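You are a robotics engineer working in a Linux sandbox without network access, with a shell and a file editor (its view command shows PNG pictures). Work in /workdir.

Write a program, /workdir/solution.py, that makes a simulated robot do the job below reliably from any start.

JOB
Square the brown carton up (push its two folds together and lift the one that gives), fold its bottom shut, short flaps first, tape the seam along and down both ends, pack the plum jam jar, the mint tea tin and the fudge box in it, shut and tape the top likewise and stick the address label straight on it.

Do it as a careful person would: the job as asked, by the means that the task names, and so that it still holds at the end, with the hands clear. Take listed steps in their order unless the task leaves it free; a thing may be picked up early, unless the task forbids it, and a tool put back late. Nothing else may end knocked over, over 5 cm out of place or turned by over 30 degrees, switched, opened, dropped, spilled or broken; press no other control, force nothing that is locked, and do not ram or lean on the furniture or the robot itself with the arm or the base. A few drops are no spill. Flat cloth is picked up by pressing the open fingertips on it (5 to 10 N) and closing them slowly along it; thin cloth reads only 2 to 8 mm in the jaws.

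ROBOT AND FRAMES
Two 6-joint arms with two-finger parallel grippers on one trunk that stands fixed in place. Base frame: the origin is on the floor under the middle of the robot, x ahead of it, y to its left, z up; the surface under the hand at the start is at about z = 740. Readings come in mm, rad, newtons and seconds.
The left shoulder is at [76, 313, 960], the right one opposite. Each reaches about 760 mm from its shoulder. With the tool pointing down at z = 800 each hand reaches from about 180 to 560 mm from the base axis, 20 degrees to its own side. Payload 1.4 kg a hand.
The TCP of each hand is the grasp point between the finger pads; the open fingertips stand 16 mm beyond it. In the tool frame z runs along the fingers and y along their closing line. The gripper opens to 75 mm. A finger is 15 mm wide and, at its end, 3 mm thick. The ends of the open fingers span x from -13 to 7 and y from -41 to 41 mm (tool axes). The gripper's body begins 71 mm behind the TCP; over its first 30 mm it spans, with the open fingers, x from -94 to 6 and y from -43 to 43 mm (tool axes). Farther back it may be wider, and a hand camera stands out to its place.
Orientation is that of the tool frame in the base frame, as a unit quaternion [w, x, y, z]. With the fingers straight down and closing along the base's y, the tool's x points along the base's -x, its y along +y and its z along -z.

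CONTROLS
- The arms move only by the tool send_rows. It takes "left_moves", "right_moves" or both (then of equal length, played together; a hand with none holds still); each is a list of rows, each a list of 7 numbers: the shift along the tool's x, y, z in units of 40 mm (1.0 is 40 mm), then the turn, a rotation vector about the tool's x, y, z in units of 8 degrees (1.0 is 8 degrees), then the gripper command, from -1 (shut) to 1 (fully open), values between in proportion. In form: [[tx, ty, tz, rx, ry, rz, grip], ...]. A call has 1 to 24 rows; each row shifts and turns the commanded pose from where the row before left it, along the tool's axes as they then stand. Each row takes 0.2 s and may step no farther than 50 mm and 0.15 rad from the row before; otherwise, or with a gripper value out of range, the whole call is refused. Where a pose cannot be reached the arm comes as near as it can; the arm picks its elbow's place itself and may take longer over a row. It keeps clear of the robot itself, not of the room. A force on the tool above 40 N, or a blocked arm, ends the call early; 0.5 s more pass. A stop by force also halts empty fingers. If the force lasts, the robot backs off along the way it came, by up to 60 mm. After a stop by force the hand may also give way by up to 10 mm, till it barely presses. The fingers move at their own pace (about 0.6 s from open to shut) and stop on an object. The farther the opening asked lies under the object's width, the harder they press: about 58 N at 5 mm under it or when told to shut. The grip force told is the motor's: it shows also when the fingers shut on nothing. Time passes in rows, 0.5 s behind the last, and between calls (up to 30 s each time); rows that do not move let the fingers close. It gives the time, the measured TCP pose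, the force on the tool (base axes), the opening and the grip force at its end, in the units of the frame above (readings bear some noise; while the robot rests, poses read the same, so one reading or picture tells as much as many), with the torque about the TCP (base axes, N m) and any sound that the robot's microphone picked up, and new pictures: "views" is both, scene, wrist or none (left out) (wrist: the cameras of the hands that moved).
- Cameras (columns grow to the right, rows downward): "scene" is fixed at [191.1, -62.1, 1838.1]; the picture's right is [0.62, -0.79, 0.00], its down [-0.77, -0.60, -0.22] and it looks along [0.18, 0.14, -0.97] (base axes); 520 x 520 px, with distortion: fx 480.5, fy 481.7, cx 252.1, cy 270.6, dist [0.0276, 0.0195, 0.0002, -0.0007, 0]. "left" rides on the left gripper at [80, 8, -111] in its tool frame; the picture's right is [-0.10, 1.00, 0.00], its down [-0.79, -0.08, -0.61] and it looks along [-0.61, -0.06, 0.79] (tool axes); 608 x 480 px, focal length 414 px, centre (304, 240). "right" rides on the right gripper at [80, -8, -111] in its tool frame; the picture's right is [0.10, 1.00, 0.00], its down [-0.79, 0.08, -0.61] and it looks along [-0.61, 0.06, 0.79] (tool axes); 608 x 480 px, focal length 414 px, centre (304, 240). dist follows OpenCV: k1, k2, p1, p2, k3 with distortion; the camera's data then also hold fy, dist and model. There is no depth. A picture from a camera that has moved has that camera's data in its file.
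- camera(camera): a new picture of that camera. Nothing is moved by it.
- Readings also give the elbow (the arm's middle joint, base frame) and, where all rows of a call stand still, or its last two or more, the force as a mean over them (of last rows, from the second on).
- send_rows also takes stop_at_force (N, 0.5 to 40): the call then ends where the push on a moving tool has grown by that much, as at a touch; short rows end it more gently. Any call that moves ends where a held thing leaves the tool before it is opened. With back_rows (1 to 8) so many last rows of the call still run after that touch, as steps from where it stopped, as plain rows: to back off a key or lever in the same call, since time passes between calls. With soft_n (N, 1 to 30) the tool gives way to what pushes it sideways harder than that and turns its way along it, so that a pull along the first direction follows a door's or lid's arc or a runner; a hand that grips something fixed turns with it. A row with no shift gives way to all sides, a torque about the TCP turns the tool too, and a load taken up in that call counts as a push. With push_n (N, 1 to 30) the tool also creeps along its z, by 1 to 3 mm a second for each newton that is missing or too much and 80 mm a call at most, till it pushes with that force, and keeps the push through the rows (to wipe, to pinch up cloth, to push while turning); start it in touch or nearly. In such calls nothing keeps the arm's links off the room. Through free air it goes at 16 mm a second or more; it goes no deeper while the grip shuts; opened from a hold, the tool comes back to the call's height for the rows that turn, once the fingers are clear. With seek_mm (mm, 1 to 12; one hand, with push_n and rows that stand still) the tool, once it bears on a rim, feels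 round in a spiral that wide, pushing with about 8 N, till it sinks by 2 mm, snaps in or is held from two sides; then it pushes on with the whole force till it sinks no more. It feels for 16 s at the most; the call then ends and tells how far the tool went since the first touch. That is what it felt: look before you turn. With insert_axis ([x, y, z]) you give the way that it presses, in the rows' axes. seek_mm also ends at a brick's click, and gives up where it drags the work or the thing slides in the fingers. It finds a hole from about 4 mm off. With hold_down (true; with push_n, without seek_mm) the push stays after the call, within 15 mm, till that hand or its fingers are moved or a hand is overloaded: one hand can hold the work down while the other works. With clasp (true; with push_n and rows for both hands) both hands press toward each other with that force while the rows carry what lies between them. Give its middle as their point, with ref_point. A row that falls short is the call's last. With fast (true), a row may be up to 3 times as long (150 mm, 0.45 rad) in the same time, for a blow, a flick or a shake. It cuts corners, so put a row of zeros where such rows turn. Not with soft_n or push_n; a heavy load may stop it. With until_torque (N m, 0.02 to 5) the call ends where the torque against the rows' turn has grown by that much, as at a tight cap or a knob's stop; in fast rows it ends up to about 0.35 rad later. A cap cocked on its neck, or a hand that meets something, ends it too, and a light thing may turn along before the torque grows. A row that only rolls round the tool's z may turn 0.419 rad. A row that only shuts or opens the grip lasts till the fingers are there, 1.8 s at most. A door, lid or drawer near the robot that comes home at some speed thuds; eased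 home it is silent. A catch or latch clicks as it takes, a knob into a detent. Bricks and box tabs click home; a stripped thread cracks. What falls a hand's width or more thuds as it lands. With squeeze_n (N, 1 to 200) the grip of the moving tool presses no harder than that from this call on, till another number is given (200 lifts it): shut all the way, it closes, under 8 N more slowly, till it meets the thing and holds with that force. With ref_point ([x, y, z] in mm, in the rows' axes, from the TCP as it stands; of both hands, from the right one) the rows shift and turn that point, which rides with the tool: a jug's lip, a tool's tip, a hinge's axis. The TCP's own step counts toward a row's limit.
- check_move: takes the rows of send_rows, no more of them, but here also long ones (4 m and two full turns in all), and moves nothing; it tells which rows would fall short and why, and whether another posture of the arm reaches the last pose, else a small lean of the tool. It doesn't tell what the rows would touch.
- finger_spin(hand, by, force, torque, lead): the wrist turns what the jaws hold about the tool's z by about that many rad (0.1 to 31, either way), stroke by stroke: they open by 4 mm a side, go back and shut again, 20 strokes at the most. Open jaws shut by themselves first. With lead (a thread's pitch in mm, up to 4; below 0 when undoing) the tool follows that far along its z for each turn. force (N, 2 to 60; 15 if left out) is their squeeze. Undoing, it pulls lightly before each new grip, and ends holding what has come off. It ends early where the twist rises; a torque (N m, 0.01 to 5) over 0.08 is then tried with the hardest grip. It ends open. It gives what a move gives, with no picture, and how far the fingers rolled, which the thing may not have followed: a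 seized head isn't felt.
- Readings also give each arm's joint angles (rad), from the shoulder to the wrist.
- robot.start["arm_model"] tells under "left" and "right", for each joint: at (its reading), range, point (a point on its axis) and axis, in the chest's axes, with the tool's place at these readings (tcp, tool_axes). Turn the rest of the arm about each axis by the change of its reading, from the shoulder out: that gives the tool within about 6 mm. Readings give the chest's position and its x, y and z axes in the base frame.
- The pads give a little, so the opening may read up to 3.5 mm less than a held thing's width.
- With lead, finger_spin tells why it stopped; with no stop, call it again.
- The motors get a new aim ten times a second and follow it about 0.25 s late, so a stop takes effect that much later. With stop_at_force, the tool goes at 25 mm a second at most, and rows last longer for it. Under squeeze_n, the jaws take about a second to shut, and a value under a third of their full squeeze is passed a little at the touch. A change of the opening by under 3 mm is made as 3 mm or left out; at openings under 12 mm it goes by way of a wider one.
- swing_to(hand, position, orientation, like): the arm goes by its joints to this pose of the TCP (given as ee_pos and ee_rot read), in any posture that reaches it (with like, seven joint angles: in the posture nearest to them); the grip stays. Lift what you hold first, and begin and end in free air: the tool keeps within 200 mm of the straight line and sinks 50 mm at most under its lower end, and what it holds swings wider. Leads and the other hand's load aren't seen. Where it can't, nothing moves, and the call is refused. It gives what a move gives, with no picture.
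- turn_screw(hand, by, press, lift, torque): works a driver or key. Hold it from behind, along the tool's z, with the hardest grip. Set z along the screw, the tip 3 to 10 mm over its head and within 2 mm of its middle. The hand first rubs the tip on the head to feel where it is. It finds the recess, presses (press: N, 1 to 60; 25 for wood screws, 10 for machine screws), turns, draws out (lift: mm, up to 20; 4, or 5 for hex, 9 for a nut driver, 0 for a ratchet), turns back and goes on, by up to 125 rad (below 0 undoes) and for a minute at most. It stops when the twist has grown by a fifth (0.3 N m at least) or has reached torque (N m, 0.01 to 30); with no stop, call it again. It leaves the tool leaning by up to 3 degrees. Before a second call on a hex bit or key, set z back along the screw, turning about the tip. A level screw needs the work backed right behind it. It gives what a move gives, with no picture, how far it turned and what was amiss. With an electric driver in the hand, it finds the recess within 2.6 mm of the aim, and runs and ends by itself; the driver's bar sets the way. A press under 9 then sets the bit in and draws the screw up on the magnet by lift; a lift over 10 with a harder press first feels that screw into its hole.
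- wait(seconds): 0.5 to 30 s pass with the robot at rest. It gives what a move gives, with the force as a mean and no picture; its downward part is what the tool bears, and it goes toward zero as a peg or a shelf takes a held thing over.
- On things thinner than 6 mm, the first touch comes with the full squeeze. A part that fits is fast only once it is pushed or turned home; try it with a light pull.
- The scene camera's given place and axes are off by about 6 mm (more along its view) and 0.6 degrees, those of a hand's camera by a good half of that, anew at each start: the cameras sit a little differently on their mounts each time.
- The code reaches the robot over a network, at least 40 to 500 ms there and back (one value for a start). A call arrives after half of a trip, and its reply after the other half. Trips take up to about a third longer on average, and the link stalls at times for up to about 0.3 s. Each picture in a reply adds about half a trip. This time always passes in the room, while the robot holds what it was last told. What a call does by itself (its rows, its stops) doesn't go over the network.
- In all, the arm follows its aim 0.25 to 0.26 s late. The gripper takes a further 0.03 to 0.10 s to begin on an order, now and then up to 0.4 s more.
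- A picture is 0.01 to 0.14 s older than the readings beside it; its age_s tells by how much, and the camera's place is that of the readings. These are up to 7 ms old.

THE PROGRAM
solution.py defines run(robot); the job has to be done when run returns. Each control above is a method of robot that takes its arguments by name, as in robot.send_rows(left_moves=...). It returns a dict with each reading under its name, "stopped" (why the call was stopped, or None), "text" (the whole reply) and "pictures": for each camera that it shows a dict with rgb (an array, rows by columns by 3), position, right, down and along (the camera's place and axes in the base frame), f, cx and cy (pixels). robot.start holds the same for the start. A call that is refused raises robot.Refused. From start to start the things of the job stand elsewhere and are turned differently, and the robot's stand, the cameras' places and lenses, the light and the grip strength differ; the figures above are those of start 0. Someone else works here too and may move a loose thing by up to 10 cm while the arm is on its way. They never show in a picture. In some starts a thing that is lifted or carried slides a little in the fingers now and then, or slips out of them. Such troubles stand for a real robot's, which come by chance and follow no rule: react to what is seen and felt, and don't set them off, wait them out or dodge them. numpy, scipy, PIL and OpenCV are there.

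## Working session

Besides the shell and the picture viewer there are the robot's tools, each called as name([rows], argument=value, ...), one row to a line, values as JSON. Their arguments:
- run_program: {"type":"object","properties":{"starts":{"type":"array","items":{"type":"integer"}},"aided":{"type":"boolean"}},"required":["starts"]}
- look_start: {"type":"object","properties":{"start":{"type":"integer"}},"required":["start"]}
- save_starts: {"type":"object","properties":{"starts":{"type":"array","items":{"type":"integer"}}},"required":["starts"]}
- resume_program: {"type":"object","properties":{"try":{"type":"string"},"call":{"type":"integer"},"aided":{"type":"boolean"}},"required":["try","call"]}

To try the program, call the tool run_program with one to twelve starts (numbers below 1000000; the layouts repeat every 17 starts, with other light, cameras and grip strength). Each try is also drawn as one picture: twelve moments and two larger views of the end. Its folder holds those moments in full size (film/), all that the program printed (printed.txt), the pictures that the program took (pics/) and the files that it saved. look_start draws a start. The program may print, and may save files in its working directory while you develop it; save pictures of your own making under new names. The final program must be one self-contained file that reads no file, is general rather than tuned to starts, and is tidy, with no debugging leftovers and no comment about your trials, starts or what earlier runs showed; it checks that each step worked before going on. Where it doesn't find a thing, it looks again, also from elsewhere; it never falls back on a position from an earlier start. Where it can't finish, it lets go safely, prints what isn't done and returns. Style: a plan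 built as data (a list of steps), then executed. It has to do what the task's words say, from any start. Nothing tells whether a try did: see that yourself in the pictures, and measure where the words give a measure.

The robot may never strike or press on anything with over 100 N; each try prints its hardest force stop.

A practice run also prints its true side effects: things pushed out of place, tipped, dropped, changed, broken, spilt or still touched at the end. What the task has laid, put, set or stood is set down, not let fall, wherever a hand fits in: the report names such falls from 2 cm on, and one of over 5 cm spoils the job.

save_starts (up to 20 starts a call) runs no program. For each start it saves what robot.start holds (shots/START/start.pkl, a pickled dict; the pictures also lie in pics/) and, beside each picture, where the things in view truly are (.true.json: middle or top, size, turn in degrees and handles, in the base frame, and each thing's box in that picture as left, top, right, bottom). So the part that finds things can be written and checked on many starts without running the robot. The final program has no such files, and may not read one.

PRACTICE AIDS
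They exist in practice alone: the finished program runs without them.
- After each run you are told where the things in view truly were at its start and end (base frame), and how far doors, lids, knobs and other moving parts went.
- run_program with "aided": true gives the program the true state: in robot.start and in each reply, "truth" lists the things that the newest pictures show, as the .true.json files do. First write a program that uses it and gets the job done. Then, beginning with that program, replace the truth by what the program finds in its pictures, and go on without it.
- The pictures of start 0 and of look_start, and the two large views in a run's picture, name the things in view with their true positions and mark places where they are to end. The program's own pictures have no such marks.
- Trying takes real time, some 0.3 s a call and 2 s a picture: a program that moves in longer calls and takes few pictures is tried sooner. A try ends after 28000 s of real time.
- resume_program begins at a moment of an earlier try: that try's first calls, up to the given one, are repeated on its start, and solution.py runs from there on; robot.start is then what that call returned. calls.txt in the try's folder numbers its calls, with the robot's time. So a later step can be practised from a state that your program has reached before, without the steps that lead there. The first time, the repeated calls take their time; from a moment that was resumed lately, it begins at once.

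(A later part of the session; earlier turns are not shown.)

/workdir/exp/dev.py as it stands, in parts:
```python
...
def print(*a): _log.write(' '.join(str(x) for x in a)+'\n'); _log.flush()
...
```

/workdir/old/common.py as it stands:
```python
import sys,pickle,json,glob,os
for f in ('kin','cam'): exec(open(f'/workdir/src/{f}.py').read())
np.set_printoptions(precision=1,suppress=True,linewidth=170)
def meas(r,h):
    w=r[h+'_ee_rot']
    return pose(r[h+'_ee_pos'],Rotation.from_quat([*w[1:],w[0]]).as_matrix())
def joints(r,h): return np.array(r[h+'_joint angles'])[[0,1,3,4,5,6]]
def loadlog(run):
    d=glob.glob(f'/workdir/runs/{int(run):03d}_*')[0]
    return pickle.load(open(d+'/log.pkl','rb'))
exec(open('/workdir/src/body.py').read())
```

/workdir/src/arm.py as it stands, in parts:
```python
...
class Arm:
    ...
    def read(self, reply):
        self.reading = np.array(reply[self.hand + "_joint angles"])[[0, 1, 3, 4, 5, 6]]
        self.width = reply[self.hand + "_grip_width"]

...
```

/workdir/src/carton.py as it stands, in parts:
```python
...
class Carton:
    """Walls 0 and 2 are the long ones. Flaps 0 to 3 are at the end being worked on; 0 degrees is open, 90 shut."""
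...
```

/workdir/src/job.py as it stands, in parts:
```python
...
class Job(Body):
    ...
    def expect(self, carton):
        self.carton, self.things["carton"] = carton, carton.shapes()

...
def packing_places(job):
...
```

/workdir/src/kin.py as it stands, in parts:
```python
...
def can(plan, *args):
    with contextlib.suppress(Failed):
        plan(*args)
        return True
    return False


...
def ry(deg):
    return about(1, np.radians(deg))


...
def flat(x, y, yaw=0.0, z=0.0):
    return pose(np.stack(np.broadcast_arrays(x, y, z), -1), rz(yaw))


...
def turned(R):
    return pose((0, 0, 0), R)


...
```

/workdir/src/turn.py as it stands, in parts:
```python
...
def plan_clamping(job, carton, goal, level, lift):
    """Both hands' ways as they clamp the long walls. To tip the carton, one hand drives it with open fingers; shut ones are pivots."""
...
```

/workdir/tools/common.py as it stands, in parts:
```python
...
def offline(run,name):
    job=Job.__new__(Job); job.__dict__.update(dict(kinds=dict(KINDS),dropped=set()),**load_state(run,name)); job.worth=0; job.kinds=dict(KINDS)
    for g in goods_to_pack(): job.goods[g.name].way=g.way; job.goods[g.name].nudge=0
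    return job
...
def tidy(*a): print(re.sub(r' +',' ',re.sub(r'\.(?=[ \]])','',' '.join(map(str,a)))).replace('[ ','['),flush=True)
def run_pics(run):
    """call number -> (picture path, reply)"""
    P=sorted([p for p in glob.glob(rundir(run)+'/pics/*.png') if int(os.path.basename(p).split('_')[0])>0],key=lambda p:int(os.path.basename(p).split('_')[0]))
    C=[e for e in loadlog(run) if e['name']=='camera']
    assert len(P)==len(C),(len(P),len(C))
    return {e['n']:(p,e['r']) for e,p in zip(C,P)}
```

View /tmp/o.png

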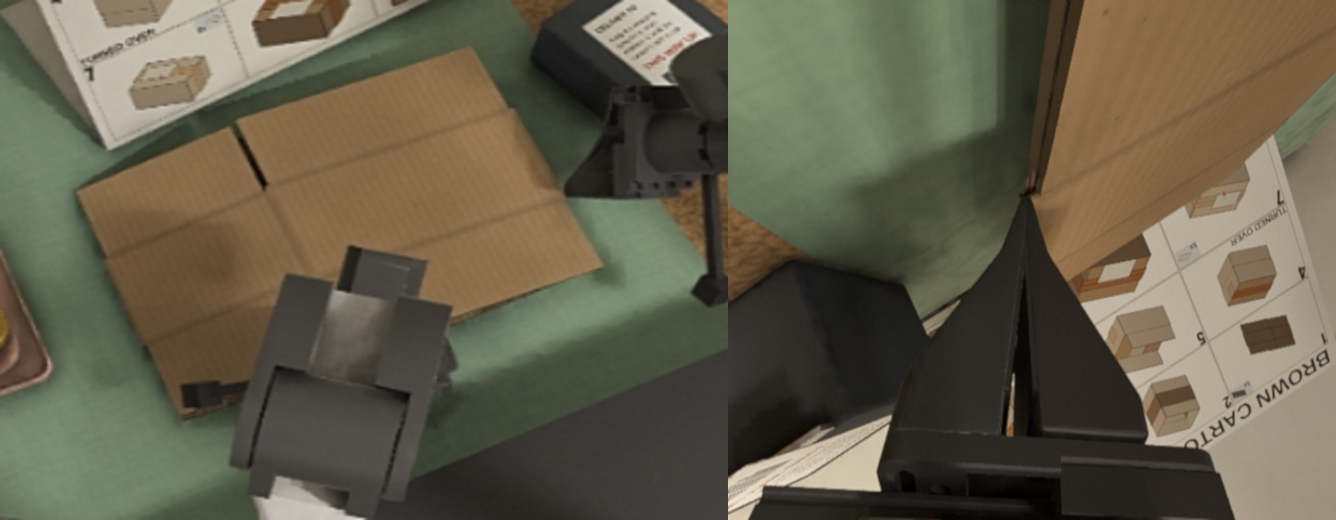

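```bash
cd /workdir && cat > solution.py <<'E'
import cv2, numpy as np
def run(robot):
    print([(k,robot.start[k]) for k in robot.start if 'ee_pos' in k or 'contact' in k])
    s=robot.camera(camera='scene')['pictures']['scene']['rgb']; w=robot.camera(camera='right')['pictures']['right']['rgb']
    cv2.imwrite('v.png',np.hstack([cv2.resize(s[130:400,170:520],(622,480),interpolation=cv2.INTER_CUBIC),cv2.resize(w[90:270,200:428],(608,480),interpolation=cv2.INTER_CUBIC)])[...,::-1])
E
```

```text
(no output)
```

resume_program(try="111_start405", call=89)

```text
start 405: the program ran to its end; ended at 208 s after 2 calls; force stops 0; side effects: pk carton back is still touched; picture: runs/115_start405/film.png
truly, at the start (base frame, mm): brown carton middle [319.0, 164.0, 742.0], turned -99.0 degrees; plum jam jar middle [442.0, 366.0, 778.0], turned 87.0 degrees; brown carton inside top [275.0, 171.0, 818.0], turned -99.0 degrees; mint tea tin middle [449.0, 470.0, 779.0], turned 87.0 degrees; fudge box middle [531.0, 415.0, 764.0], turned 89.0 degrees; address label middle [461.0, -262.0, 815.0], turned -76.0 degrees; brown carton back wall middle [295.0, 16.0, 751.0], turned to 178.0 degrees (shut 90.0, open 0.0); brown carton back bottom flap middle [207.0, 30.0, 751.0], turned to 0.0 degrees (shut 90.0, open 0.0); brown carton back top flap middle [383.0, 2.0, 751.0], turned to 0.0 degrees (shut 90.0, open 0.0); brown carton front bottom flap middle [231.0, 178.0, 742.0], turned to 0.0 degrees (shut 90.0, open 0.0); brown carton left wall middle [324.0, 199.0, 748.0], turned to 2.0 degrees (shut 90.0, open 0.0); brown carton left bottom flap middle [240.0, 212.0, 748.0], turned to 0.0 degrees (shut 90.0, open 0.0); brown carton front top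 flap middle [406.0, 150.0, 742.0], turned to 0.0 degrees (shut 90.0, open 0.0); brown carton left top flap middle [408.0, 185.0, 748.0], turned to 0.0 degrees (shut 90.0, open 0.0); gift tray middle [486.0, 418.0, 746.0], turned 87.0 degrees; label feeder middle [486.0, -255.0, 777.0], turned -76.0 degrees
truly, at the end (base frame, mm): brown carton middle [420.0, 101.0, 752.0], turned -94.0 degrees; plum jam jar middle [442.0, 366.0, 778.0], turned 87.0 degrees; brown carton inside top [376.0, 111.0, 829.0], turned -94.0 degrees; mint tea tin middle [449.0, 470.0, 779.0], turned 87.0 degrees; fudge box middle [531.0, 415.0, 764.0], turned 89.0 degrees; address label middle [461.0, -262.0, 815.0], turned -76.0 degrees; brown carton right bottom flap middle [323.0, -75.0, 783.0], turned to -0.0 degrees (shut 90.0, open 0.0); brown carton right wall middle [408.0, -81.0, 783.0], turned to 10.0 degrees (shut 90.0, open 0.0); brown carton back bottom flap middle [322.0, -37.0, 796.0], turned to 0.2 degrees (shut 90.0, open 0.0); brown carton back wall middle [410.0, -43.0, 797.0], turned to 170.0 degrees (shut 90.0, open 0.0); label feeder middle [486.0, -255.0, 777.0], turned -76.0 degrees; brown carton back top flap middle [499.0, -49.0, 797.0], turned to 0.0 degrees (shut 90.0, open 0.0); brown carton front bottom flap middle [332.0, 107.0, 752.0], turned to -0.0 degrees (shut 90.0, open 0.0); brown carton front top flap middle [509.0, 94.0, 753.0], turned to 0.5 degrees (shut 90.0, open 0.0); brown carton left bottom flap middle [338.0, 144.0, 765.0], turned to 0.7 degrees (shut 90.0, open 0.0); blue tape gun middle [362.0, -456.0, 769.0], turned -10.0 degrees
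truly, parts that move: brown carton back wall turns from 90 (shut) to 0 (open) degrees: 178 at the start, 166 to 178 on the way, 170 at the end; brown carton back bottom flap turns from 90 (shut) to 0 (open) degrees: 0 at the start, 0 to 0.2 on the way, 0.2 at the end; brown carton back top flap turns from 90 (shut) to 0 (open) degrees: 0 at the start, 0 to 0 on the way, 0 at the end; brown carton front bottom flap turns from 90 (shut) to 0 (open) degrees: 0 at the start, 0 to 0.2 on the way, -0 at the end; brown carton left wall turns from 90 (shut) to 0 (open) degrees: 2 at the start, 2 to 14 on the way, 10 at the end; brown carton left bottom flap turns from 90 (shut) to 0 (open) degrees: 0 at the start, 0 to 0.7 on the way, 0.7 at the end; brown carton front top flap turns from 90 (shut) to 0 (open) degrees: 0 at the start, 0 to 0.5 on the way, 0.5 at the end; brown carton left top flap turns from 90 (shut) to 0 (open) degrees: 0 at the start, 0 to 0 on the way, 0 at the end
[('left_ee_pos', [299.7, 349.5, 1097.5]), ('left_contact_force', [1.3, -1.0, -3.1]), ('right_ee_pos', [353.7, -157.4, 811.6]), ('right_contact_force', [0.1, 0.8, -1.0])]
```

```bash
cd /workdir && tools/b exp/all.py; cp runs/115_start405/v.png /tmp/o.png
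```

```text
(no output)
```

View /workdir/runs/115_start405/v.png

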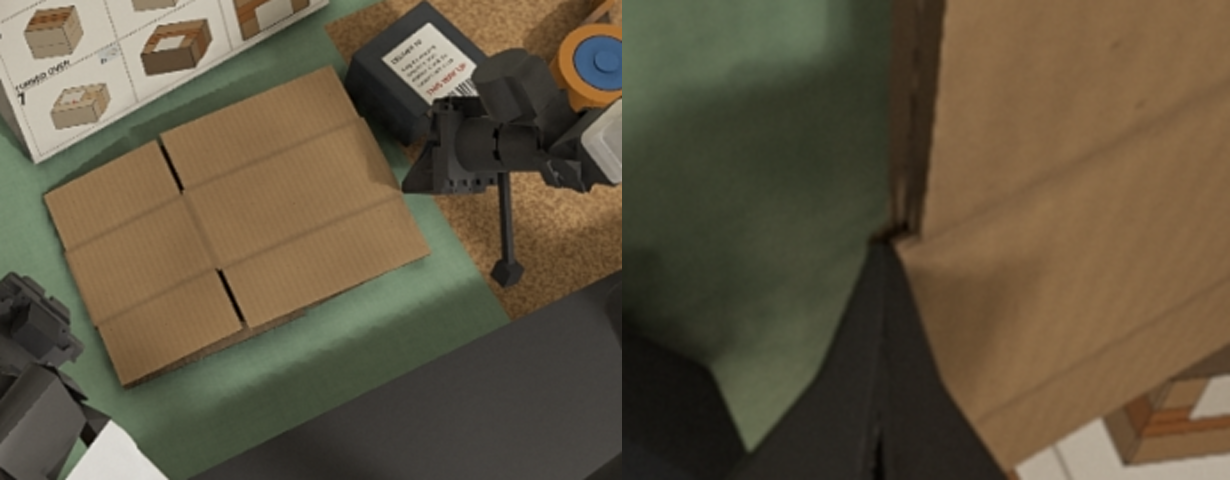

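```bash
cd /workdir && cat > solution.py <<'E'
def run(robot):
    def say(w):
        t={x['name']:x['centre'] for x in robot.camera(camera='scene')['truth']}
        print(w,t.get('brown carton back wall'))
    say('before')
    for g in (-0.7,-0.2,0.4,-1):
        r=robot.send_rows(right_moves=[[0,0,0,0,0,0,g]]*3); say(r['right_grip_width'])
E
```

```text
(no output)
```

resume_program(try="111_start405", call=89, aided=true)

```text
start 405: the program crashed; ended at 208 s after 1 calls; force stops 0; side effects: pk carton back is still touched; picture: runs/116_start405/film.png
truly, at the start (base frame, mm): brown carton middle [319.0, 164.0, 742.0], turned -99.0 degrees; plum jam jar middle [442.0, 366.0, 778.0], turned 87.0 degrees; brown carton inside top [275.0, 171.0, 818.0], turned -99.0 degrees; mint tea tin middle [449.0, 470.0, 779.0], turned 87.0 degrees; fudge box middle [531.0, 415.0, 764.0], turned 89.0 degrees; address label middle [461.0, -262.0, 815.0], turned -76.0 degrees; brown carton back wall middle [295.0, 16.0, 751.0], turned to 178.0 degrees (shut 90.0, open 0.0); brown carton back bottom flap middle [207.0, 30.0, 751.0], turned to 0.0 degrees (shut 90.0, open 0.0); brown carton back top flap middle [383.0, 2.0, 751.0], turned to 0.0 degrees (shut 90.0, open 0.0); brown carton front bottom flap middle [231.0, 178.0, 742.0], turned to 0.0 degrees (shut 90.0, open 0.0); brown carton left wall middle [324.0, 199.0, 748.0], turned to 2.0 degrees (shut 90.0, open 0.0); brown carton left bottom flap middle [240.0, 212.0, 748.0], turned to 0.0 degrees (shut 90.0, open 0.0); brown carton front top flap middle [406.0, 150.0, 742.0], turned to 0.0 degrees (shut 90.0, open 0.0); brown carton left top flap middle [408.0, 185.0, 748.0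], turned to 0.0 degrees (shut 90.0, open 0.0); gift tray middle [486.0, 418.0, 746.0], turned 87.0 degrees; label feeder middle [486.0, -255.0, 777.0], turned -76.0 degrees
truly, at the end (base frame, mm): brown carton middle [420.0, 101.0, 752.0], turned -94.0 degrees; plum jam jar middle [442.0, 366.0, 778.0], turned 87.0 degrees; brown carton inside top [376.0, 111.0, 829.0], turned -94.0 degrees; mint tea tin middle [449.0, 470.0, 779.0], turned 87.0 degrees; fudge box middle [531.0, 415.0, 764.0], turned 89.0 degrees; address label middle [461.0, -262.0, 815.0], turned -76.0 degrees; brown carton right bottom flap middle [323.0, -75.0, 783.0], turned to -0.0 degrees (shut 90.0, open 0.0); brown carton right wall middle [408.0, -81.0, 783.0], turned to 10.0 degrees (shut 90.0, open 0.0); brown carton back bottom flap middle [322.0, -37.0, 796.0], turned to 0.2 degrees (shut 90.0, open 0.0); brown carton back wall middle [410.0, -43.0, 797.0], turned to 170.0 degrees (shut 90.0, open 0.0); label feeder middle [486.0, -255.0, 777.0], turned -76.0 degrees; brown carton back top flap middle [499.0, -49.0, 797.0], turned to 0.0 degrees (shut 90.0, open 0.0); brown carton front bottom flap middle [332.0, 107.0, 752.0], turned to -0.0 degrees (shut 90.0, open 0.0); brown carton front top flap middle [509.0, 94.0, 753.0], turned to 0.5 degrees (shut 90.0, open 0.0); brown carton left bottom flap middle [338.0, 144.0, 765.0], turned to 0.7 degrees (shut 90.0, open 0.0); blue tape gun middle [362.0, -456.0, 769.0], turned -10.0 degrees
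truly, parts that move: brown carton back wall turns from 90 (shut) to 0 (open) degrees: 178 at the start, 166 to 178 on the way, 170 at the end; brown carton back bottom flap turns from 90 (shut) to 0 (open) degrees: 0 at the start, 0 to 0.2 on the way, 0.2 at the end; brown carton back top flap turns from 90 (shut) to 0 (open) degrees: 0 at the start, 0 to 0 on the way, 0 at the end; brown carton front bottom flap turns from 90 (shut) to 0 (open) degrees: 0 at the start, 0 to 0.2 on the way, -0 at the end; brown carton left wall turns from 90 (shut) to 0 (open) degrees: 2 at the start, 2 to 14 on the way, 10 at the end; brown carton left bottom flap turns from 90 (shut) to 0 (open) degrees: 0 at the start, 0 to 0.7 on the way, 0.7 at the end; brown carton front top flap turns from 90 (shut) to 0 (open) degrees: 0 at the start, 0 to 0.5 on the way, 0.5 at the end; brown carton left top flap turns from 90 (shut) to 0 (open) degrees: 0 at the start, 0 to 0 on the way, 0 at the end
Traceback (most recent call last):
  File "solution.py", line 5, in run
    say('before')
    ~~~^^^^^^^^^^
  File "solution.py", line 3, in say
    t={x['name']:x['centre'] for x in robot.camera(camera='scene')['truth']}
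                 ~^^^^^^^^^^
KeyError: 'centre'
```

```bash
cd /workdir && sed -i "s/x\['centre'\]/x.get('centre')/" solution.py
```

```text
(no output)
```

resume_program(try="111_start405", call=89, aided=true)

```text
start 405: the program ran to its end; ended at 215 s after 9 calls; force stops 0; side effects: pk carton back is still touched; picture: runs/117_start405/film.png
truly, at the start (base frame, mm): brown carton middle [319.0, 164.0, 742.0], turned -99.0 degrees; plum jam jar middle [442.0, 366.0, 778.0], turned 87.0 degrees; brown carton inside top [275.0, 171.0, 818.0], turned -99.0 degrees; mint tea tin middle [449.0, 470.0, 779.0], turned 87.0 degrees; fudge box middle [531.0, 415.0, 764.0], turned 89.0 degrees; address label middle [461.0, -262.0, 815.0], turned -76.0 degrees; brown carton back wall middle [295.0, 16.0, 751.0], turned to 178.0 degrees (shut 90.0, open 0.0); brown carton back bottom flap middle [207.0, 30.0, 751.0], turned to 0.0 degrees (shut 90.0, open 0.0); brown carton back top flap middle [383.0, 2.0, 751.0], turned to 0.0 degrees (shut 90.0, open 0.0); brown carton front bottom flap middle [231.0, 178.0, 742.0], turned to 0.0 degrees (shut 90.0, open 0.0); brown carton left wall middle [324.0, 199.0, 748.0], turned to 2.0 degrees (shut 90.0, open 0.0); brown carton left bottom flap middle [240.0, 212.0, 748.0], turned to 0.0 degrees (shut 90.0, open 0.0); brown carton front top flap middle [406.0, 150.0, 742.0], turned to 0.0 degrees (shut 90.0, open 0.0); brown carton left top flap middle [408.0, 185.0, 748.0], turned to 0.0 degrees (shut 90.0, open 0.0); gift tray middle [486.0, 418.0, 746.0], turned 87.0 degrees; label feeder middle [486.0, -255.0, 777.0], turned -76.0 degrees
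truly, at the end (base frame, mm): brown carton middle [403.0, 104.0, 752.0], turned -90.0 degrees; plum jam jar middle [442.0, 366.0, 778.0], turned 87.0 degrees; brown carton inside top [358.0, 110.0, 828.0], turned -90.0 degrees; mint tea tin middle [449.0, 470.0, 779.0], turned 87.0 degrees; fudge box middle [531.0, 415.0, 764.0], turned 89.0 degrees; address label middle [461.0, -262.0, 815.0], turned -76.0 degrees; brown carton right bottom flap middle [318.0, -78.0, 783.0], turned to -0.0 degrees (shut 90.0, open 0.0); brown carton right wall middle [403.0, -78.0, 783.0], turned to 11.3 degrees (shut 90.0, open 0.0); brown carton back bottom flap middle [314.0, -40.0, 798.0], turned to 0.2 degrees (shut 90.0, open 0.0); brown carton back wall middle [403.0, -40.0, 798.0], turned to 168.7 degrees (shut 90.0, open 0.0); label feeder middle [486.0, -255.0, 777.0], turned -76.0 degrees; brown carton back top flap middle [492.0, -39.0, 798.0], turned to 0.0 degrees (shut 90.0, open 0.0); brown carton front bottom flap middle [314.0, 103.0, 752.0], turned to -0.0 degrees (shut 90.0, open 0.0); brown carton front top flap middle [491.0, 104.0, 752.0], turned to 0.4 degrees (shut 90.0, open 0.0); brown carton left bottom flap middle [318.0, 142.0, 766.0], turned to 0.7 degrees (shut 90.0, open 0.0); blue tape gun middle [362.0, -456.0, 769.0], turned -10.0 degrees
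truly, parts that move: brown carton back wall turns from 90 (shut) to 0 (open) degrees: 178 at the start, 166 to 178 on the way, 168.7 at the end; brown carton back bottom flap turns from 90 (shut) to 0 (open) degrees: 0 at the start, 0 to 0.2 on the way, 0.2 at the end; brown carton back top flap turns from 90 (shut) to 0 (open) degrees: 0 at the start, 0 to 0 on the way, 0 at the end; brown carton front bottom flap turns from 90 (shut) to 0 (open) degrees: 0 at the start, 0 to 0.2 on the way, -0 at the end; brown carton left wall turns from 90 (shut) to 0 (open) degrees: 2 at the start, 2 to 14 on the way, 11.3 at the end; brown carton left bottom flap turns from 90 (shut) to 0 (open) degrees: 0 at the start, 0 to 0.7 on the way, 0.7 at the end; brown carton front top flap turns from 90 (shut) to 0 (open) degrees: 0 at the start, 0 to 0.5 on the way, 0.4 at the end; brown carton left top flap turns from 90 (shut) to 0 (open) degrees: 0 at the start, 0 to 0 on the way, 0 at the end
before [410.0, -43.0, 797.0]
10.9 [410.0, -38.0, 799.0]
30.0 [411.0, -30.0, 802.0]
53.0 [409.0, -18.0, 807.0]
0.0 [403.0, -40.0, 798.0]
```

```bash
cd /workdir && cat > solution.py <<'E'
def run(robot):
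    def say(w):
        t={x['name']:x.get('centre') for x in robot.camera(camera='scene')['truth']}
        print(w,t.get('brown carton back wall'))
    say('before')
    for g in range(6):
        r=robot.send_rows(right_moves=[[0,0,-0.15,0,0,0,-1]]*2); say((r['right_ee_pos'],r['right_contact_force']))
E
```

```text
(no output)
```

resume_program(try="111_start405", call=87, aided=true)

```text
start 405: the program ran to its end; ended at 209 s after 13 calls; force stops 0; side effects: pk carton back is still touched; pk carton front bottom is still touched; picture: runs/118_start405/film.png
truly, at the start (base frame, mm): brown carton middle [319.0, 164.0, 742.0], turned -99.0 degrees; plum jam jar middle [442.0, 366.0, 778.0], turned 87.0 degrees; brown carton inside top [275.0, 171.0, 818.0], turned -99.0 degrees; mint tea tin middle [449.0, 470.0, 779.0], turned 87.0 degrees; fudge box middle [531.0, 415.0, 764.0], turned 89.0 degrees; address label middle [461.0, -262.0, 815.0], turned -76.0 degrees; brown carton back wall middle [295.0, 16.0, 751.0], turned to 178.0 degrees (shut 90.0, open 0.0); brown carton back bottom flap middle [207.0, 30.0, 751.0], turned to 0.0 degrees (shut 90.0, open 0.0); brown carton back top flap middle [383.0, 2.0, 751.0], turned to 0.0 degrees (shut 90.0, open 0.0); brown carton front bottom flap middle [231.0, 178.0, 742.0], turned to 0.0 degrees (shut 90.0, open 0.0); brown carton left wall middle [324.0, 199.0, 748.0], turned to 2.0 degrees (shut 90.0, open 0.0); brown carton left bottom flap middle [240.0, 212.0, 748.0], turned to 0.0 degrees (shut 90.0, open 0.0); brown carton front top flap middle [406.0, 150.0, 742.0], turned to 0.0 degrees (shut 90.0, open 0.0); brown carton left top flap middle [408.0, 185.0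, 748.0], turned to 0.0 degrees (shut 90.0, open 0.0); gift tray middle [486.0, 418.0, 746.0], turned 87.0 degrees; label feeder middle [486.0, -255.0, 777.0], turned -76.0 degrees
truly, at the end (base frame, mm): plum jam jar middle [442.0, 366.0, 778.0], turned 87.0 degrees; brown carton inside top [383.0, 107.0, 836.0], turned -102.0 degrees; mint tea tin middle [449.0, 470.0, 779.0], turned 87.0 degrees; fudge box middle [531.0, 415.0, 764.0], turned 89.0 degrees; address label middle [461.0, -262.0, 815.0], turned -76.0 degrees; brown carton front bottom flap middle [337.0, 103.0, 760.0], turned to -0.4 degrees (shut 90.0, open 0.0); brown carton left bottom flap middle [349.0, 142.0, 775.0], turned to 0.7 degrees (shut 90.0, open 0.0); brown carton right bottom flap middle [305.0, -71.0, 809.0], turned to -0.0 degrees (shut 90.0, open 0.0); brown carton right wall middle [388.0, -89.0, 809.0], turned to 14.0 degrees (shut 90.0, open 0.0); brown carton back bottom flap middle [309.0, -31.0, 824.0], turned to 0.2 degrees (shut 90.0, open 0.0); brown carton back wall middle [396.0, -49.0, 824.0], turned to 166.0 degrees (shut 90.0, open 0.0); brown carton left wall middle [433.0, 125.0, 776.0], turned to 14.0 degrees (shut 90.0, open 0.0); brown carton back top flap middle [483.0, -67.0, 824.0], turned to 0.0 degrees (shut 90.0, open 0.0); label feeder middle [486.0, -255.0, 777.0], turned -76.0 degrees; brown carton front top flap middle [511.0, 67.0, 760.0], turned to 0.5 degrees (shut 90.0, open 0.0); brown carton left top flap middle [516.0, 108.0, 775.0], turned to 0.0 degrees (shut 90.0, open 0.0)
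truly, parts that move: brown carton back wall turns from 90 (shut) to 0 (open) degrees: 178 at the start, 166 to 178 on the way, 166 at the end; brown carton back bottom flap turns from 90 (shut) to 0 (open) degrees: 0 at the start, 0 to 0.2 on the way, 0.2 at the end; brown carton back top flap turns from 90 (shut) to 0 (open) degrees: 0 at the start, 0 to 0 on the way, 0 at the end; brown carton front bottom flap turns from 90 (shut) to 0 (open) degrees: 0 at the start, -0.4 to 0.2 on the way, -0.4 at the end; brown carton left wall turns from 90 (shut) to 0 (open) degrees: 2 at the start, 2 to 14 on the way, 14 at the end; brown carton left bottom flap turns from 90 (shut) to 0 (open) degrees: 0 at the start, 0 to 0.7 on the way, 0.7 at the end; brown carton front top flap turns from 90 (shut) to 0 (open) degrees: 0 at the start, 0 to 0.5 on the way, 0.5 at the end; brown carton left top flap turns from 90 (shut) to 0 (open) degrees: 0 at the start, 0 to 0 on the way, 0 at the end
before [420.0, -8.0, 791.0]
([357.1, -128.8, 799.9], [2.2, 1.5, -2.5]) [417.0, -15.0, 793.0]
([352.2, -133.9, 809.8], [2.7, 1.8, -2.6]) [413.0, -22.0, 800.0]
([345.8, -139.2, 818.5], [2.7, 1.5, -3.9]) [409.0, -28.0, 806.0]
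([338.8, -144.3, 828.4], [3.4, 2.1, -2.0]) [405.0, -35.0, 812.0]
([332.9, -148.8, 836.8], [3.0, 1.6, -1.7]) [401.0, -41.0, 818.0]
([326.1, -154.3, 845.7], [2.7, 3.0, -1.9]) [396.0, -49.0, 824.0]
```

resume_program(try="111_start405", call=86, aided=true)

```text
start 405: the program ran to its end; ended at 207 s after 13 calls; force stops 0; side effects: none; picture: runs/119_start405/film.png
truly, at the start (base frame, mm): brown carton middle [319.0, 164.0, 742.0], turned -99.0 degrees; plum jam jar middle [442.0, 366.0, 778.0], turned 87.0 degrees; brown carton inside top [275.0, 171.0, 818.0], turned -99.0 degrees; mint tea tin middle [449.0, 470.0, 779.0], turned 87.0 degrees; fudge box middle [531.0, 415.0, 764.0], turned 89.0 degrees; address label middle [461.0, -262.0, 815.0], turned -76.0 degrees; brown carton back wall middle [295.0, 16.0, 751.0], turned to 178.0 degrees (shut 90.0, open 0.0); brown carton back bottom flap middle [207.0, 30.0, 751.0], turned to 0.0 degrees (shut 90.0, open 0.0); brown carton back top flap middle [383.0, 2.0, 751.0], turned to 0.0 degrees (shut 90.0, open 0.0); brown carton front bottom flap middle [231.0, 178.0, 742.0], turned to 0.0 degrees (shut 90.0, open 0.0); brown carton left wall middle [324.0, 199.0, 748.0], turned to 2.0 degrees (shut 90.0, open 0.0); brown carton left bottom flap middle [240.0, 212.0, 748.0], turned to 0.0 degrees (shut 90.0, open 0.0); brown carton front top flap middle [406.0, 150.0, 742.0], turned to 0.0 degrees (shut 90.0, open 0.0); brown carton left top flap middle [408.0, 185.0, 748.0], turned to 0.0 degrees (shut 90.0, open 0.0); gift tray middle [486.0, 418.0, 746.0], turned 87.0 degrees; label feeder middle [486.0, -255.0, 777.0], turned -76.0 degrees
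truly, at the end (base frame, mm): brown carton middle [440.0, 157.0, 742.0], turned -97.0 degrees; plum jam jar middle [442.0, 366.0, 778.0], turned 87.0 degrees; brown carton inside top [396.0, 162.0, 818.0], turned -97.0 degrees; mint tea tin middle [449.0, 470.0, 779.0], turned 87.0 degrees; fudge box middle [531.0, 415.0, 764.0], turned 89.0 degrees; address label middle [461.0, -262.0, 815.0], turned -76.0 degrees; brown carton front bottom flap middle [352.0, 167.0, 742.0], turned to 0.1 degrees (shut 90.0, open 0.0); brown carton back bottom flap middle [335.0, 18.0, 758.0], turned to 0.2 degrees (shut 90.0, open 0.0); brown carton left bottom flap middle [360.0, 201.0, 751.0], turned to 0.4 degrees (shut 90.0, open 0.0); brown carton back wall middle [423.0, 8.0, 758.0], turned to 175.3 degrees (shut 90.0, open 0.0); brown carton left wall middle [444.0, 192.0, 752.0], turned to 4.7 degrees (shut 90.0, open 0.0); brown carton right wall middle [419.0, -27.0, 748.0], turned to 4.7 degrees (shut 90.0, open 0.0); brown carton front top flap middle [528.0, 146.0, 742.0], turned to 0.4 degrees (shut 90.0, open 0.0); brown carton left top flap middle [529.0, 182.0, 752.0], turned to 0.0 degrees (shut 90.0, open 0.0); brown carton back top flap middle [511.0, -2.0, 758.0], turned to 0.0 degrees (shut 90.0, open 0.0); brown carton right top flap middle [503.0, -37.0, 748.0], turned to -0.1 degrees (shut 90.0, open 0.0)
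truly, parts that move: brown carton back wall turns from 90 (shut) to 0 (open) degrees: 178 at the start, 142.1 to 178 on the way, 175.3 at the end; brown carton back bottom flap turns from 90 (shut) to 0 (open) degrees: 0 at the start, 0 to 0.2 on the way, 0.2 at the end; brown carton back top flap turns from 90 (shut) to 0 (open) degrees: 0 at the start, 0 to 0 on the way, 0 at the end; brown carton front bottom flap turns from 90 (shut) to 0 (open) degrees: 0 at the start, 0 to 0.2 on the way, 0.1 at the end; brown carton left wall turns from 90 (shut) to 0 (open) degrees: 2 at the start, 2 to 37.9 on the way, 4.7 at the end; brown carton left bottom flap turns from 90 (shut) to 0 (open) degrees: 0 at the start, 0 to 1.9 on the way, 0.4 at the end; brown carton front top flap turns from 90 (shut) to 0 (open) degrees: 0 at the start, 0 to 0.5 on the way, 0.4 at the end; brown carton left top flap turns from 90 (shut) to 0 (open) degrees: 0 at the start, 0 to 0 on the way, 0 at the end
before [424.0, 24.0, 840.0]
([360.5, -89.0, 877.6], [1.1, -0.1, -2.6]) [423.0, 8.0, 758.0]
([355.9, -92.2, 889.7], [2.7, 1.4, -1.5]) [423.0, 8.0, 758.0]
([348.7, -96.4, 898.8], [2.1, 2.2, 0.4]) [423.0, 8.0, 758.0]
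([342.2, -100.4, 907.6], [2.7, 2.0, -0.4]) [423.0, 8.0, 758.0]
([335.3, -105.5, 916.8], [2.5, 1.9, -1.3]) [423.0, 8.0, 758.0]
([327.7, -110.7, 925.8], [2.3, 2.1, -0.6]) [423.0, 8.0, 758.0]
```

```bash
cd /workdir && tools/b exp/all.py; sed -n 12,38p src/kin.py; cat src/tray.py; cat src/flaps.py
```

```text
# ---------------------------------------------------------------- geometry (mm, degrees)

X, Y, Z = np.eye(3)
HANDS = ("left", "right")
OTHER = {"left": "right", "right": "left"}
FINGERS_DOWN = np.diag([-1.0, 1.0, -1.0])


class Failed(Exception):
    """A step could not be done."""


class Blocked(Failed):
    """No free way was found; nothing has moved."""


class Astray(Failed):
    """The arm has not come to where it was sent."""


def can(plan, *args):
    with contextlib.suppress(Failed):
        plan(*args)
        return True
    return False



# ---------------------------------------------------------------- the tray

RIM_OPENING = 22.0


def tray_load(job, place):
    """The places that the tray and the goods in it would have with the tray at a place."""
    start = job.places["tray"]
    shift = flat(*start + wrap(place - start, vec(9e3, 9e3, 180))) @ inv(flat(*start))
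    frames = {name: shift @ flat(*at) for name, at in job.places.items()
              if name == "tray" or job.level(name, at) > TABLE and not job.goods[name].packed}
    return {name: vec(*F[:2, 3], bearing(F[:, 0])) for name, F in frames.items()}


@contextlib.contextmanager
def imagining(job, tray, carton):
    """Plan for a while as though the tray and the carton stood elsewhere."""
    before = dict(job.places), dict(job.things), job.carton
    try:
        job.put("tray", tray)
        job.expect(carton)
        yield
    finally:
        job.places, job.things, job.carton = before


def tray_room(job, place, shapes):
    rim = apply(flat(*place, TABLE + 8), along_segments(KINDS["tray"].edges[None] * (1, 1, 0), 25)[0][0])
    return clearance(np.c_[rim, np.zeros(len(rim))], shapes, 200.0)


def plan_dragging(job, goal):
    """A hand and its way as it pinches the tray's rim and draws the tray to the goal."""
    start, stages, loads = job.places["tray"], [], []
    job.need_table(*apply(flat(*goal), KINDS["tray"].edges[:, 0]))
    for share in (0, 0, 0.2, 0.4, 0.6, 0.8, 1, 1):
        places = tray_load(job, start + share * wrap(goal - start, vec(9e3, 9e3, 180)))
        if share and tray_room(job, places["tray"], job.shapes(("table", *places))) < 10:
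            raise Failed("no room for the tray")
        stages.append(flat(*places.pop("tray"), TABLE + 4))
        loads.append([shape for name, place in places.items() for shape in KINDS[name].shapes(flat(*place, TABLE + 4))])
    tilts = (0, 12, 24) if len(places) > 1 else (0,)  # slanting pads would tip a light tray up
    side, along, lean, roll, tilt = grid(range(0, 360, 90), range(-60, 61, 20), range(-40, 41, 10), (0, 180), tilts)
    grasps = turned(rz(side)) @ touch_at(np.c_[np.where(side % 180, 83, 98) - tilt / 15, along, 0 * along], Z, ry(tilt) @ down(90, lean, roll))
    paths = shifted(np.array(stages) @ grasps[:, None], np.outer((60, 0, 0, 0, 0, 0, 0, 60), Z))
    cost, but = abs(lean) / 30 + abs(along) / 100 + tilt / 24, ("arm", "table", "tray", *places)
    return job.best_of(lambda hand: (hand, job.best(hand, paths, RIM_OPENING, cost, avoid=loads, but=but)), zip(HANDS))


def drag_tray(job, goal):
    hand, _ = plan_dragging(job, goal)
    job.park(OTHER[hand])
    path = approach(job, hand, "tray", RIM_OPENING, lambda: plan_dragging(job, goal)[1])
    landed = job.feel_down(**{hand: path[1]})[hand]
    path = shifted(path, (landed[2, 3] - path[1, 2, 3]) * Z)
    pull, held = len(tray_load(job, goal)) / 2 * unit((path[-1] - path[0])[:3, 3]), inv(path[1]) @ job.frame("tray")
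    job.move(step=4, hold=1, **{hand: loaded(hand, path[1], -3 * Z)})
    job.grasp(hand, 0.7, 9, "rim", path[0], 40)
    try:
        job.move(step=8, turn=2, hold=1, **{hand: [*loaded(hand, path[2:-1], pull - 2 * Z), loaded(hand, path[-2], -Z)]})
    finally:
        F = job.arms[hand].pose @ held
        job.put("tray", vec(*F[:2, 3], bearing(F[:, 0])))
    job.release(hand, RIM_OPENING, path[-1])

# ---------------------------------------------------------------- folding the flaps

FOLD_FORCE = np.array([(12.5, 9, 10.5), (8.5, 5.5, 3.8)] * 2)  # at 28, 55 and 85 degrees
FOLD_TO = vec(90, 104, 90, 104)
PUSH_RADIUS = vec(60, 56, 60, 56)
SPRING_BACK, SHUT = vec(14, 28, 42, 58), -5
STRADDLE, CREASE_DEPTH, CREASE_TO = 64.0, 34.0, 168.0
HALF_SHUT = 49.0
CATCH_ANGLE = 41.0  # from here on a long flap keeps the short ones down


def folded(carton, angles):
    """The carton with flaps at these angles; a short flap wedges it square as it goes in."""
    flaps = carton.flaps.copy()
    flaps[list(angles)] = list(angles.values())
    slack = np.clip((80 - flaps[[1, 3]].max()) / max(80 - carton.flaps[[1, 3]].max(), 1), 0.3, 1)
    return Carton(carton.T, 90 + (carton.shear - 90) * slack, flaps)


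def pinches(along, slant, side, depth=22):
    """Grasps of a flap, in its frame."""
    return pose(np.c_[along, 0 * along - BOARD / 2, 0 * along + FLAP - depth], ry(slant) @ rz(side) @ FINGERS_DOWN)


def finger_edges(opening):
    """Both ends of each edge of the fingers' front parts, one finger after the other."""
    end = np.array([(6.5, 0, 15.5), (6.5, 3, 15.5), (-5.5, 3, 15.5), (-5.5, 0, 15.5)]) + opening / 2 * Y
    root = np.array([(6.5, 0, -40), (6.5, 20, -40), (-57, 20, -40), (-57, 0, -40)]) + opening / 2 * Y
    edges = np.array([np.vstack([end, end]), np.vstack([np.roll(end, 1, 0), root])])
    return np.hstack([edges, edges * vec(1, -1, 1)])


def underside(R, opening, inward):
    """The fingers' lowest corner, and the height of their underside over it at every 2 mm inward from there."""
    edges = finger_edges(opening)
    toe = edges[0, (edges[0] @ R[:, 2, :, None])[..., 0].argmin(1)]
    a, b = (edges[:, None] - toe[:, None]) @ np.swapaxes(R, 1, 2)
    share = (np.arange(0, 25, 2)[:, None, None] - a @ inward) / ((b - a) @ inward + 1e-9)
    return toe, np.where(abs(share - 0.5) <= 0.501, a[..., 2] + share * (b - a)[..., 2], 99).min(-1).T


def plan_fold(job, hand, opening, carton, k, places=(-30, 0, 30), holder=None):
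    """A hand's way with a flap: it bears down on the flap's edge, so that the table holds the carton, then on its face."""
    start = carton.flaps[k]
    angles = np.r_[start, start, start + (FOLD_TO[k] - start) * np.linspace(0, 1, 10) ** 1.2, FOLD_TO[k] - SPRING_BACK]
    stages = [folded(carton, {k: a}) for a in angles]
    faces = np.array([c.frames()[4 + k] for c in stages])
    poses = tip_at(apply(faces[0], FLAP * Z), ATTITUDES)
    sink = give(hand, poses, Z) * FOLD_FORCE[k, 0]
    usable = (margin(ik(hand, poses)) > 0) & (sink < 90)
    if not usable.any():
        raise Failed(f"the {hand} hand does not reach the flap")
    attitudes = ATTITUDES[usable]
    toe, heights = underside(attitudes, opening, carton.frames()[k, :3, 1])
    slopes = np.minimum(np.degrees(np.arctan(np.diff(heights) / 2)), 90 - start)
    ledge = np.cumprod(slopes <= 40, 1)
    half = ledge.sum(1) // 2 * 2
    rating = (12 - half) / 6 + np.maximum((slopes * ledge).max(1) - 20, 0) / 20 + sink[usable] / 120
    tilt, along, n = grid((-20, 0, 20), places, np.flatnonzero((half >= 6) & (heights.min(1) > -0.1)))
    n = n.astype(int)
    R = np.stack([from_rotvec(np.outer(tilt * np.clip(a / 90, 0, 1), faces[0, :3, 0])) @ attitudes[n] for a in angles], 1)
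    over, under = half[n, None], heights[n, half[n] // 2, None]
    on_face = np.clip((np.maximum.accumulate(angles) - 74) / (FOLD_TO[k] - 78), 0, 1) if start < 66 else np.ones(len(angles))
    radius = (FLAP - over * sin(angles) - under * cos(angles)) * (1 - on_face) + PUSH_RADIUS[k] * on_face
    radius -= (np.maximum.accumulate(angles) - angles) / 8
    edges = np.linspace(*finger_edges(opening), 9).reshape(-1, 3)
    edges = (edges - toe[n, None])[:, None] @ (np.swapaxes(R, -1, -2) @ faces[:, :3, :3])
    stand_off = np.maximum(np.where(edges[..., 2] < FLAP - radius[..., None], edges[..., 1], 0).max(-1),
                           (over * cos(angles) - under * sin(angles)) * (1 - on_face))
    spots = np.stack(np.broadcast_arrays(along[:, None], -BOARD - stand_off, radius), -1)
    paths = faces @ pose(spots) @ turned(np.swapaxes(faces[:, :3, :3], 1, 2) @ R) @ pose(-toe[n, None])
    paths[:, :2] = shifted(paths[:, :2], np.outer((40, 8), Z))
    cost = rating[n] + abs(tilt) / 100 + abs(along) / 150 + stand_off[:, SHUT] / 12
    cost += np.sum(((stand_off < 0.5) & (angles < 68))[:, :SHUT], 1) / 2
    avoid = [c.shapes(but=(4 + k,) if k % 2 else (4, 5, 6, 7) if a > 60 else (4 + k, 5, 7)) for c, a in zip(stages, angles)]
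    gone = body(OTHER[hand], PARKED, 0)
    others = [holder if a < CATCH_ANGLE + 10 and holder is not None else gone for a in np.maximum.accumulate(angles)]
    return hand, opening, job.best(hand, paths, opening, cost, want=10, avoid=avoid, others=others, but=("carton",)), angles


def plan_crease(job, hand, carton, k):
    """The jaws go down astride a short wall, the inner finger taking the flap along, and pinch the fold."""
    def plan(tilt):
        along, slant, side = grid(range(-48, 49, 8), range(-50, 51, 5), (0, 180))
        R = rx(-tilt) @ ry(slant) @ rz(side) @ FINGERS_DOWN
        across = rx(-tilt) @ Y
        inner = np.array([(0, 44, 85), (0, 44, 42), (0, 36, -26), CREASE_DEPTH * vec(0, sin(CREASE_TO), cos(CREASE_TO))])
        narrow = max(inner[-1] @ across, 6) + 2 * BOARD
        way = inner - np.outer((STRADDLE, STRADDLE, STRADDLE, narrow - 2 * BOARD), across) / 2
        paths = carton.frames()[k] @ tip_at(way + HALF_DEPTH[k] * Z + along[:, None, None] * X, R[:, None])
        cost = abs(along) / 150 + abs(slant) / 100 + abs(tilt) / 40
        avoid = [carton.shapes(but=(k, 4 + k))] * 4
        return hand, narrow, job.best(hand, paths, STRADDLE - 10, cost, want=18, avoid=avoid, but=("arm", "carton"))

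    return job.best_of(plan, zip(range(-8, 33, 8)))


def plan_hold_down(job, hand, carton, held, k, aside):
    """A fingertip's way to press a half open flap down and to leave it as long flap k comes."""
    angles = np.linspace(carton.flaps[held], min(FOLD_TO[held], 94), 4)[[0, 0, 0, 1, 2, 3, 3, 3]]
    faces = np.array([folded(carton, {held: a}).frames()[4 + held] for a in angles])
    along, n = grid((-36, -24, -12, 0, 12, 24, 36), np.flatnonzero(LEAN <= 60))
    R = ATTITUDES[n.astype(int), None]
    spots = carried(faces, np.c_[along, 0 * along - BOARD, 0 * along + 52]).swapaxes(0, 1)
    paths = touch_at(spots + np.outer((50, 8, 0, 0, 0, 0, 20, 35), Z), -faces[:, :3, 1], R)
    paths = paths @ pose(np.outer((25, 0, 0, 0, 0, 0, 10, 50), -Z))
    standing_by = carton.shapes(but=(4 + held,) if held % 2 else (4 + held, 5, 7))
    coming = [folded(carton, {k: a}).shapes()[4 + k] for a in (30, 48, 65)]
    cost = abs(along) / 200 + aside * (1 - SIDE[hand] * R[:, 0, 1, 2])
    return job.best(hand, paths, 0, cost, want=20, avoid=[standing_by] * 5 + [standing_by + coming] * 3,
                    also=[[folded(carton, {held: a}).shapes()[4 + held]] for a in angles], but=("arm", "carton"))


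def plan_long_flap(job, carton, held, longs):
    def plan(aside, hand, k):
        hold = plan_hold_down(job, OTHER[hand], carton, held, k, aside)
        holder = body(OTHER[hand], ik(OTHER[hand], hold[[5, 7]]), 0).reshape(-1, 4)
        places = np.sign(carton.frames()[k, :3, 0] @ carton.frames()[held, :3, 1]) * vec(30, 55, 75) if held % 2 else (-30, 0, 30)
        return k, hold, job.best_of(lambda opening: plan_fold(job, hand, opening, folded(carton, {held: 90}), k, places, holder), zip((0, 30)))

    return job.best_of(plan, itertools.product((0.5, 2, 0), HANDS, longs), 2 * len(longs))


def press_flap(job, k, hand, opening, path, angles, pause=None):
    """Press a flap shut, harder where it resists; pause is called when it has come to CATCH_ANGLE."""
    job.travel(hand, path[0], opening)
    job.ease(**{hand: path[1]})
    forces = np.interp(angles, (28, 55, 85), FOLD_FORCE[k]) * np.clip((angles - angles[0] + 8) / (max(angles[0], 0) + 8), 0, 1)
    forces[SHUT + 1:] = forces[SHUT] * vec(0.5, 0.25, 0, 0)
    toe = finger_edges(opening)[0]
    toe = toe[apply(path[2], toe)[:, 2].argmin()]
    heights = carried(path[2:SHUT + 1], toe)[:, 2]
    first, middle = 2, max(np.abs(angles[:SHUT] - CATCH_ANGLE).argmin(), 2)
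    for scale in (1, 1.2, 1.4):
        pressing = np.array([loaded(hand, T, -scale * force * Z) for T, force in zip(path, forces)])
        job.move(step=7, hold=1, **{hand: pressing[first:middle + 1]})
        first, reached = middle, np.interp(-apply(job.arms[hand].pose, toe)[2], -heights, angles[2:SHUT + 1])
        if reached > CATCH_ANGLE - 10:
            break
    if reached < CATCH_ANGLE - 22:
        job.move(step=10, **{hand: [*pressing[middle:1:-1], path[1], path[0]]})
        raise Failed("the flap does not give")
    if pause:
        pause()
    job.move(step=6, hold=1, **{hand: pressing[middle + 1:SHUT + 1]})
    job.expect(folded(job.carton, {k: HALF_SHUT}))
    return [*pressing[SHUT + 1:], shifted(path[-1], 60 * Z)]


def fold_flap(job, k):
    fold = job.best_of(lambda *how: plan_fold(job, *how, job.carton, k), itertools.product(HANDS, (0, 30)))
    job.park(OTHER[fold[0]])
    job.move(step=12, **{fold[0]: press_flap(job, k, *fold)})


def fold_long_flap(job, held, longs):
    """Fold one of the long flaps, while the other hand holds down a flap that has sprung half open, and with it the carton."""
    k, hold, fold = plan_long_flap(job, job.carton, held, longs)
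    holder = OTHER[fold[0]]

    def let_go():
        job.move(step=14, **{holder: hold[-2:]})
        job.things["carton"] += folded(job.carton, {k: CATCH_ANGLE + 10}).shapes()[4 + k:5 + k]
        job.park(holder)

    job.park(fold[0])
    job.travel(holder, hold[0], 0)
    job.ease(**{holder: hold[1]})
    job.move(step=7, hold=1, **{holder: loaded(holder, hold[2:6], np.outer(np.linspace(0, FOLD_FORCE[held, 2], 4), -Z))})
    job.move(step=12, **{fold[0]: press_flap(job, k, *fold, let_go)})
    job.expect(folded(job.carton, {1: 84}))


def crease_flap(job, k):
    """A flap springs back by nearly half, so one that is pinched flat against its wall stays shut."""
    hand, narrow, path = job.best_of(lambda hand: plan_crease(job, hand, job.carton, k), zip(HANDS))
    job.park(OTHER[hand])
    job.travel(hand, path[0], STRADDLE)
    job.ease(**{hand: path[1]})
    job.move(step=8, hold=1, **{hand: loaded(hand, path[2], -2 * Z)})
    job.move(step=2, hold=1, opening=narrow, ramp=True, squeeze=200, **{hand: path[3]})
    job.move(step=2.5, hold=1, opening=STRADDLE, ramp=True, **{hand: path[2]})
    job.move(step=14, **{hand: path[0]})
    job.expect(folded(job.carton, {k: 88}))


def plan_spreading(job, carton, bend):
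    """Each hand's way from within against the long flap on its side, and the direction in which it pushes."""
    ways = {}
    for hand, k in zip(HANDS, (2, 0) if carton.T[1, 1] > 0 else (0, 2)):
        stages = [folded(carton, {k: carton.flaps[k] + a}) for a in (12, 12, 0, -bend / 2, -bend)]
        faces = np.array([c.frames()[4 + k] for c in stages])
        along, n = grid((-40, 0, 40), np.flatnonzero(LEAN <= 50))
        spots = carried(faces, np.c_[along, 0 * along, 0 * along + FLAP - 18]).swapaxes(0, 1)
        paths = touch_at(spots + np.outer((55, 0, 0, 0, 0), Z), faces[:, :3, 1], ATTITUDES[n.astype(int), None])
        other = body("left", ik("left", ways["left"][0]), 0).reshape(-1, 4) if ways else None
        ways[hand] = job.best(hand, paths, 0, abs(along) / 60, also=[c.shapes() for c in (carton, carton, *stages[2:])], other=other,
                              but=("carton",) if ways else ("arm", "carton")), -carton.frames()[k, :3, 1]
    return ways


def spread_long_flaps(job):
    """Bend both long flaps outward at once, so that the pushes cancel; one that leans in bars the short flaps' way."""
    lean = max(job.carton.flaps[[0, 2]].max(), 3)
    ways = plan_spreading(job, job.carton, 14 + 1.8 * lean)
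    job.reach({h: P[0] for h, (P, _) in ways.items()}, 0)
    job.ease(**{h: P[1] for h, (P, _) in ways.items()})
    pushing = {h: loaded(h, P[2:], np.outer((0, 5, 6), out)) for h, (P, out) in ways.items()}
    job.move(step=6, hold=4, **pushing)
    job.move(step=10, **{h: [*pushing[h][1::-1], *P[1::-1]] for h, (P, _) in ways.items()})
    job.expect(folded(job.carton, {k: job.carton.flaps[k] - lean - 2 for k in (0, 2)}))
```

```bash
cd /workdir && cat tools/par; cat > /tmp/e.py <<'E'
exec(open('/workdir/tools/common.py').read())
for x,y,yaw in eval(sys.argv[1]):
    job=offline('112_400','17'); c=job.carton
    T=flat(x,y,yaw,853)@turned(ry(90)); job.expect(Carton(T,c.shear,c.flaps)); t=time.time(); P=packing_places(job); o=[]
    for level in (-34,-40,-20,-8):
        job.worth=0
        o.append(round(job.worth,1) if can(job.best_of,lambda *p: plan_clamping(job,job.carton,flat(*p)@turned(ry(180)),level,14),P,1) else None)
    o.append('|')
    for level,lift in ((-10,14),(15,14),(34,14),(34,0)):
        job.worth=0
        o.append(round(job.worth,1) if can(plan_clamping,job,job.carton,flat(480,40,-10)@turned(ry(90)),level,lift) else None)
    tidy(x,y,yaw,o,f'{time.time()-t:.0f}s')
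E
tools/par /tmp/e.py '[(393,38,-1),(370,40,0),(420,40,0),(400,-30,-15),(400,110,10),(560,40,-5),(480,130,-10),(480,-50,-5),(480,40,25),(480,40,-40)]' 2>&1 | sed 's/np.float64//g'
```

```text
#!/bin/bash
# tools/par script.py 'list'  : runs the script on two halves of the list (S)
export OMP_NUM_THREADS=1; cd /workdir; A=$(mktemp); B=$(mktemp)
python3 $1 "list($2)[::2]" > $A 2>&1 & python3 $1 "list($2)[1::2]" > $B 2>&1; wait; cat $A $B; rm $A $B
393 38 -1 [None, None, None, None, '|', (-0.9), (-0.9), (-1.1), (-0.7)] 8s
420 40 0 [None, None, None, None, '|', (-0.9), (-0.9), (-0.9), (-0.7)] 9s
400 110 10 [(-1.2), (-0.9), (-1.5), (-2.1), '|', (-1.0), (-1.1), (-1.7), (-0.8)] 2s
480 130 -10 [(-1.5), (-1.6), (-2.0), (-2.6), '|', (-2.5), (-1.7), (-0.7), (-0.8)] 2s
480 40 25 [(-3.3), (-2.5), (-4.3), (-5.3), '|', None, None, None, (-0.8)] 4s
370 40 0 [(-2.6), (-2.7), None, None, '|', (-0.9), (-0.9), (-1.1), (-0.7)] 5s
400 -30 -15 [(-3.5), (-4.1), (-4.1), None, '|', (-1.0), (-1.5), (-1.6), (-0.8)] 4s
560 40 -5 [(-1.9), (-1.5), (-1.9), (-2.2), '|', (-0.8), (-0.8), (-0.8), (-1.1)] 2s
480 -50 -5 [(-4.8), (-4.8), None, None, '|', (-1.5), (-2.0), (-1.7), (-0.8)] 5s
480 40 -40 [None, None, None, None, '|', (-2.8), (-3.6), (-3.9), (-1.0)] 9s
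```

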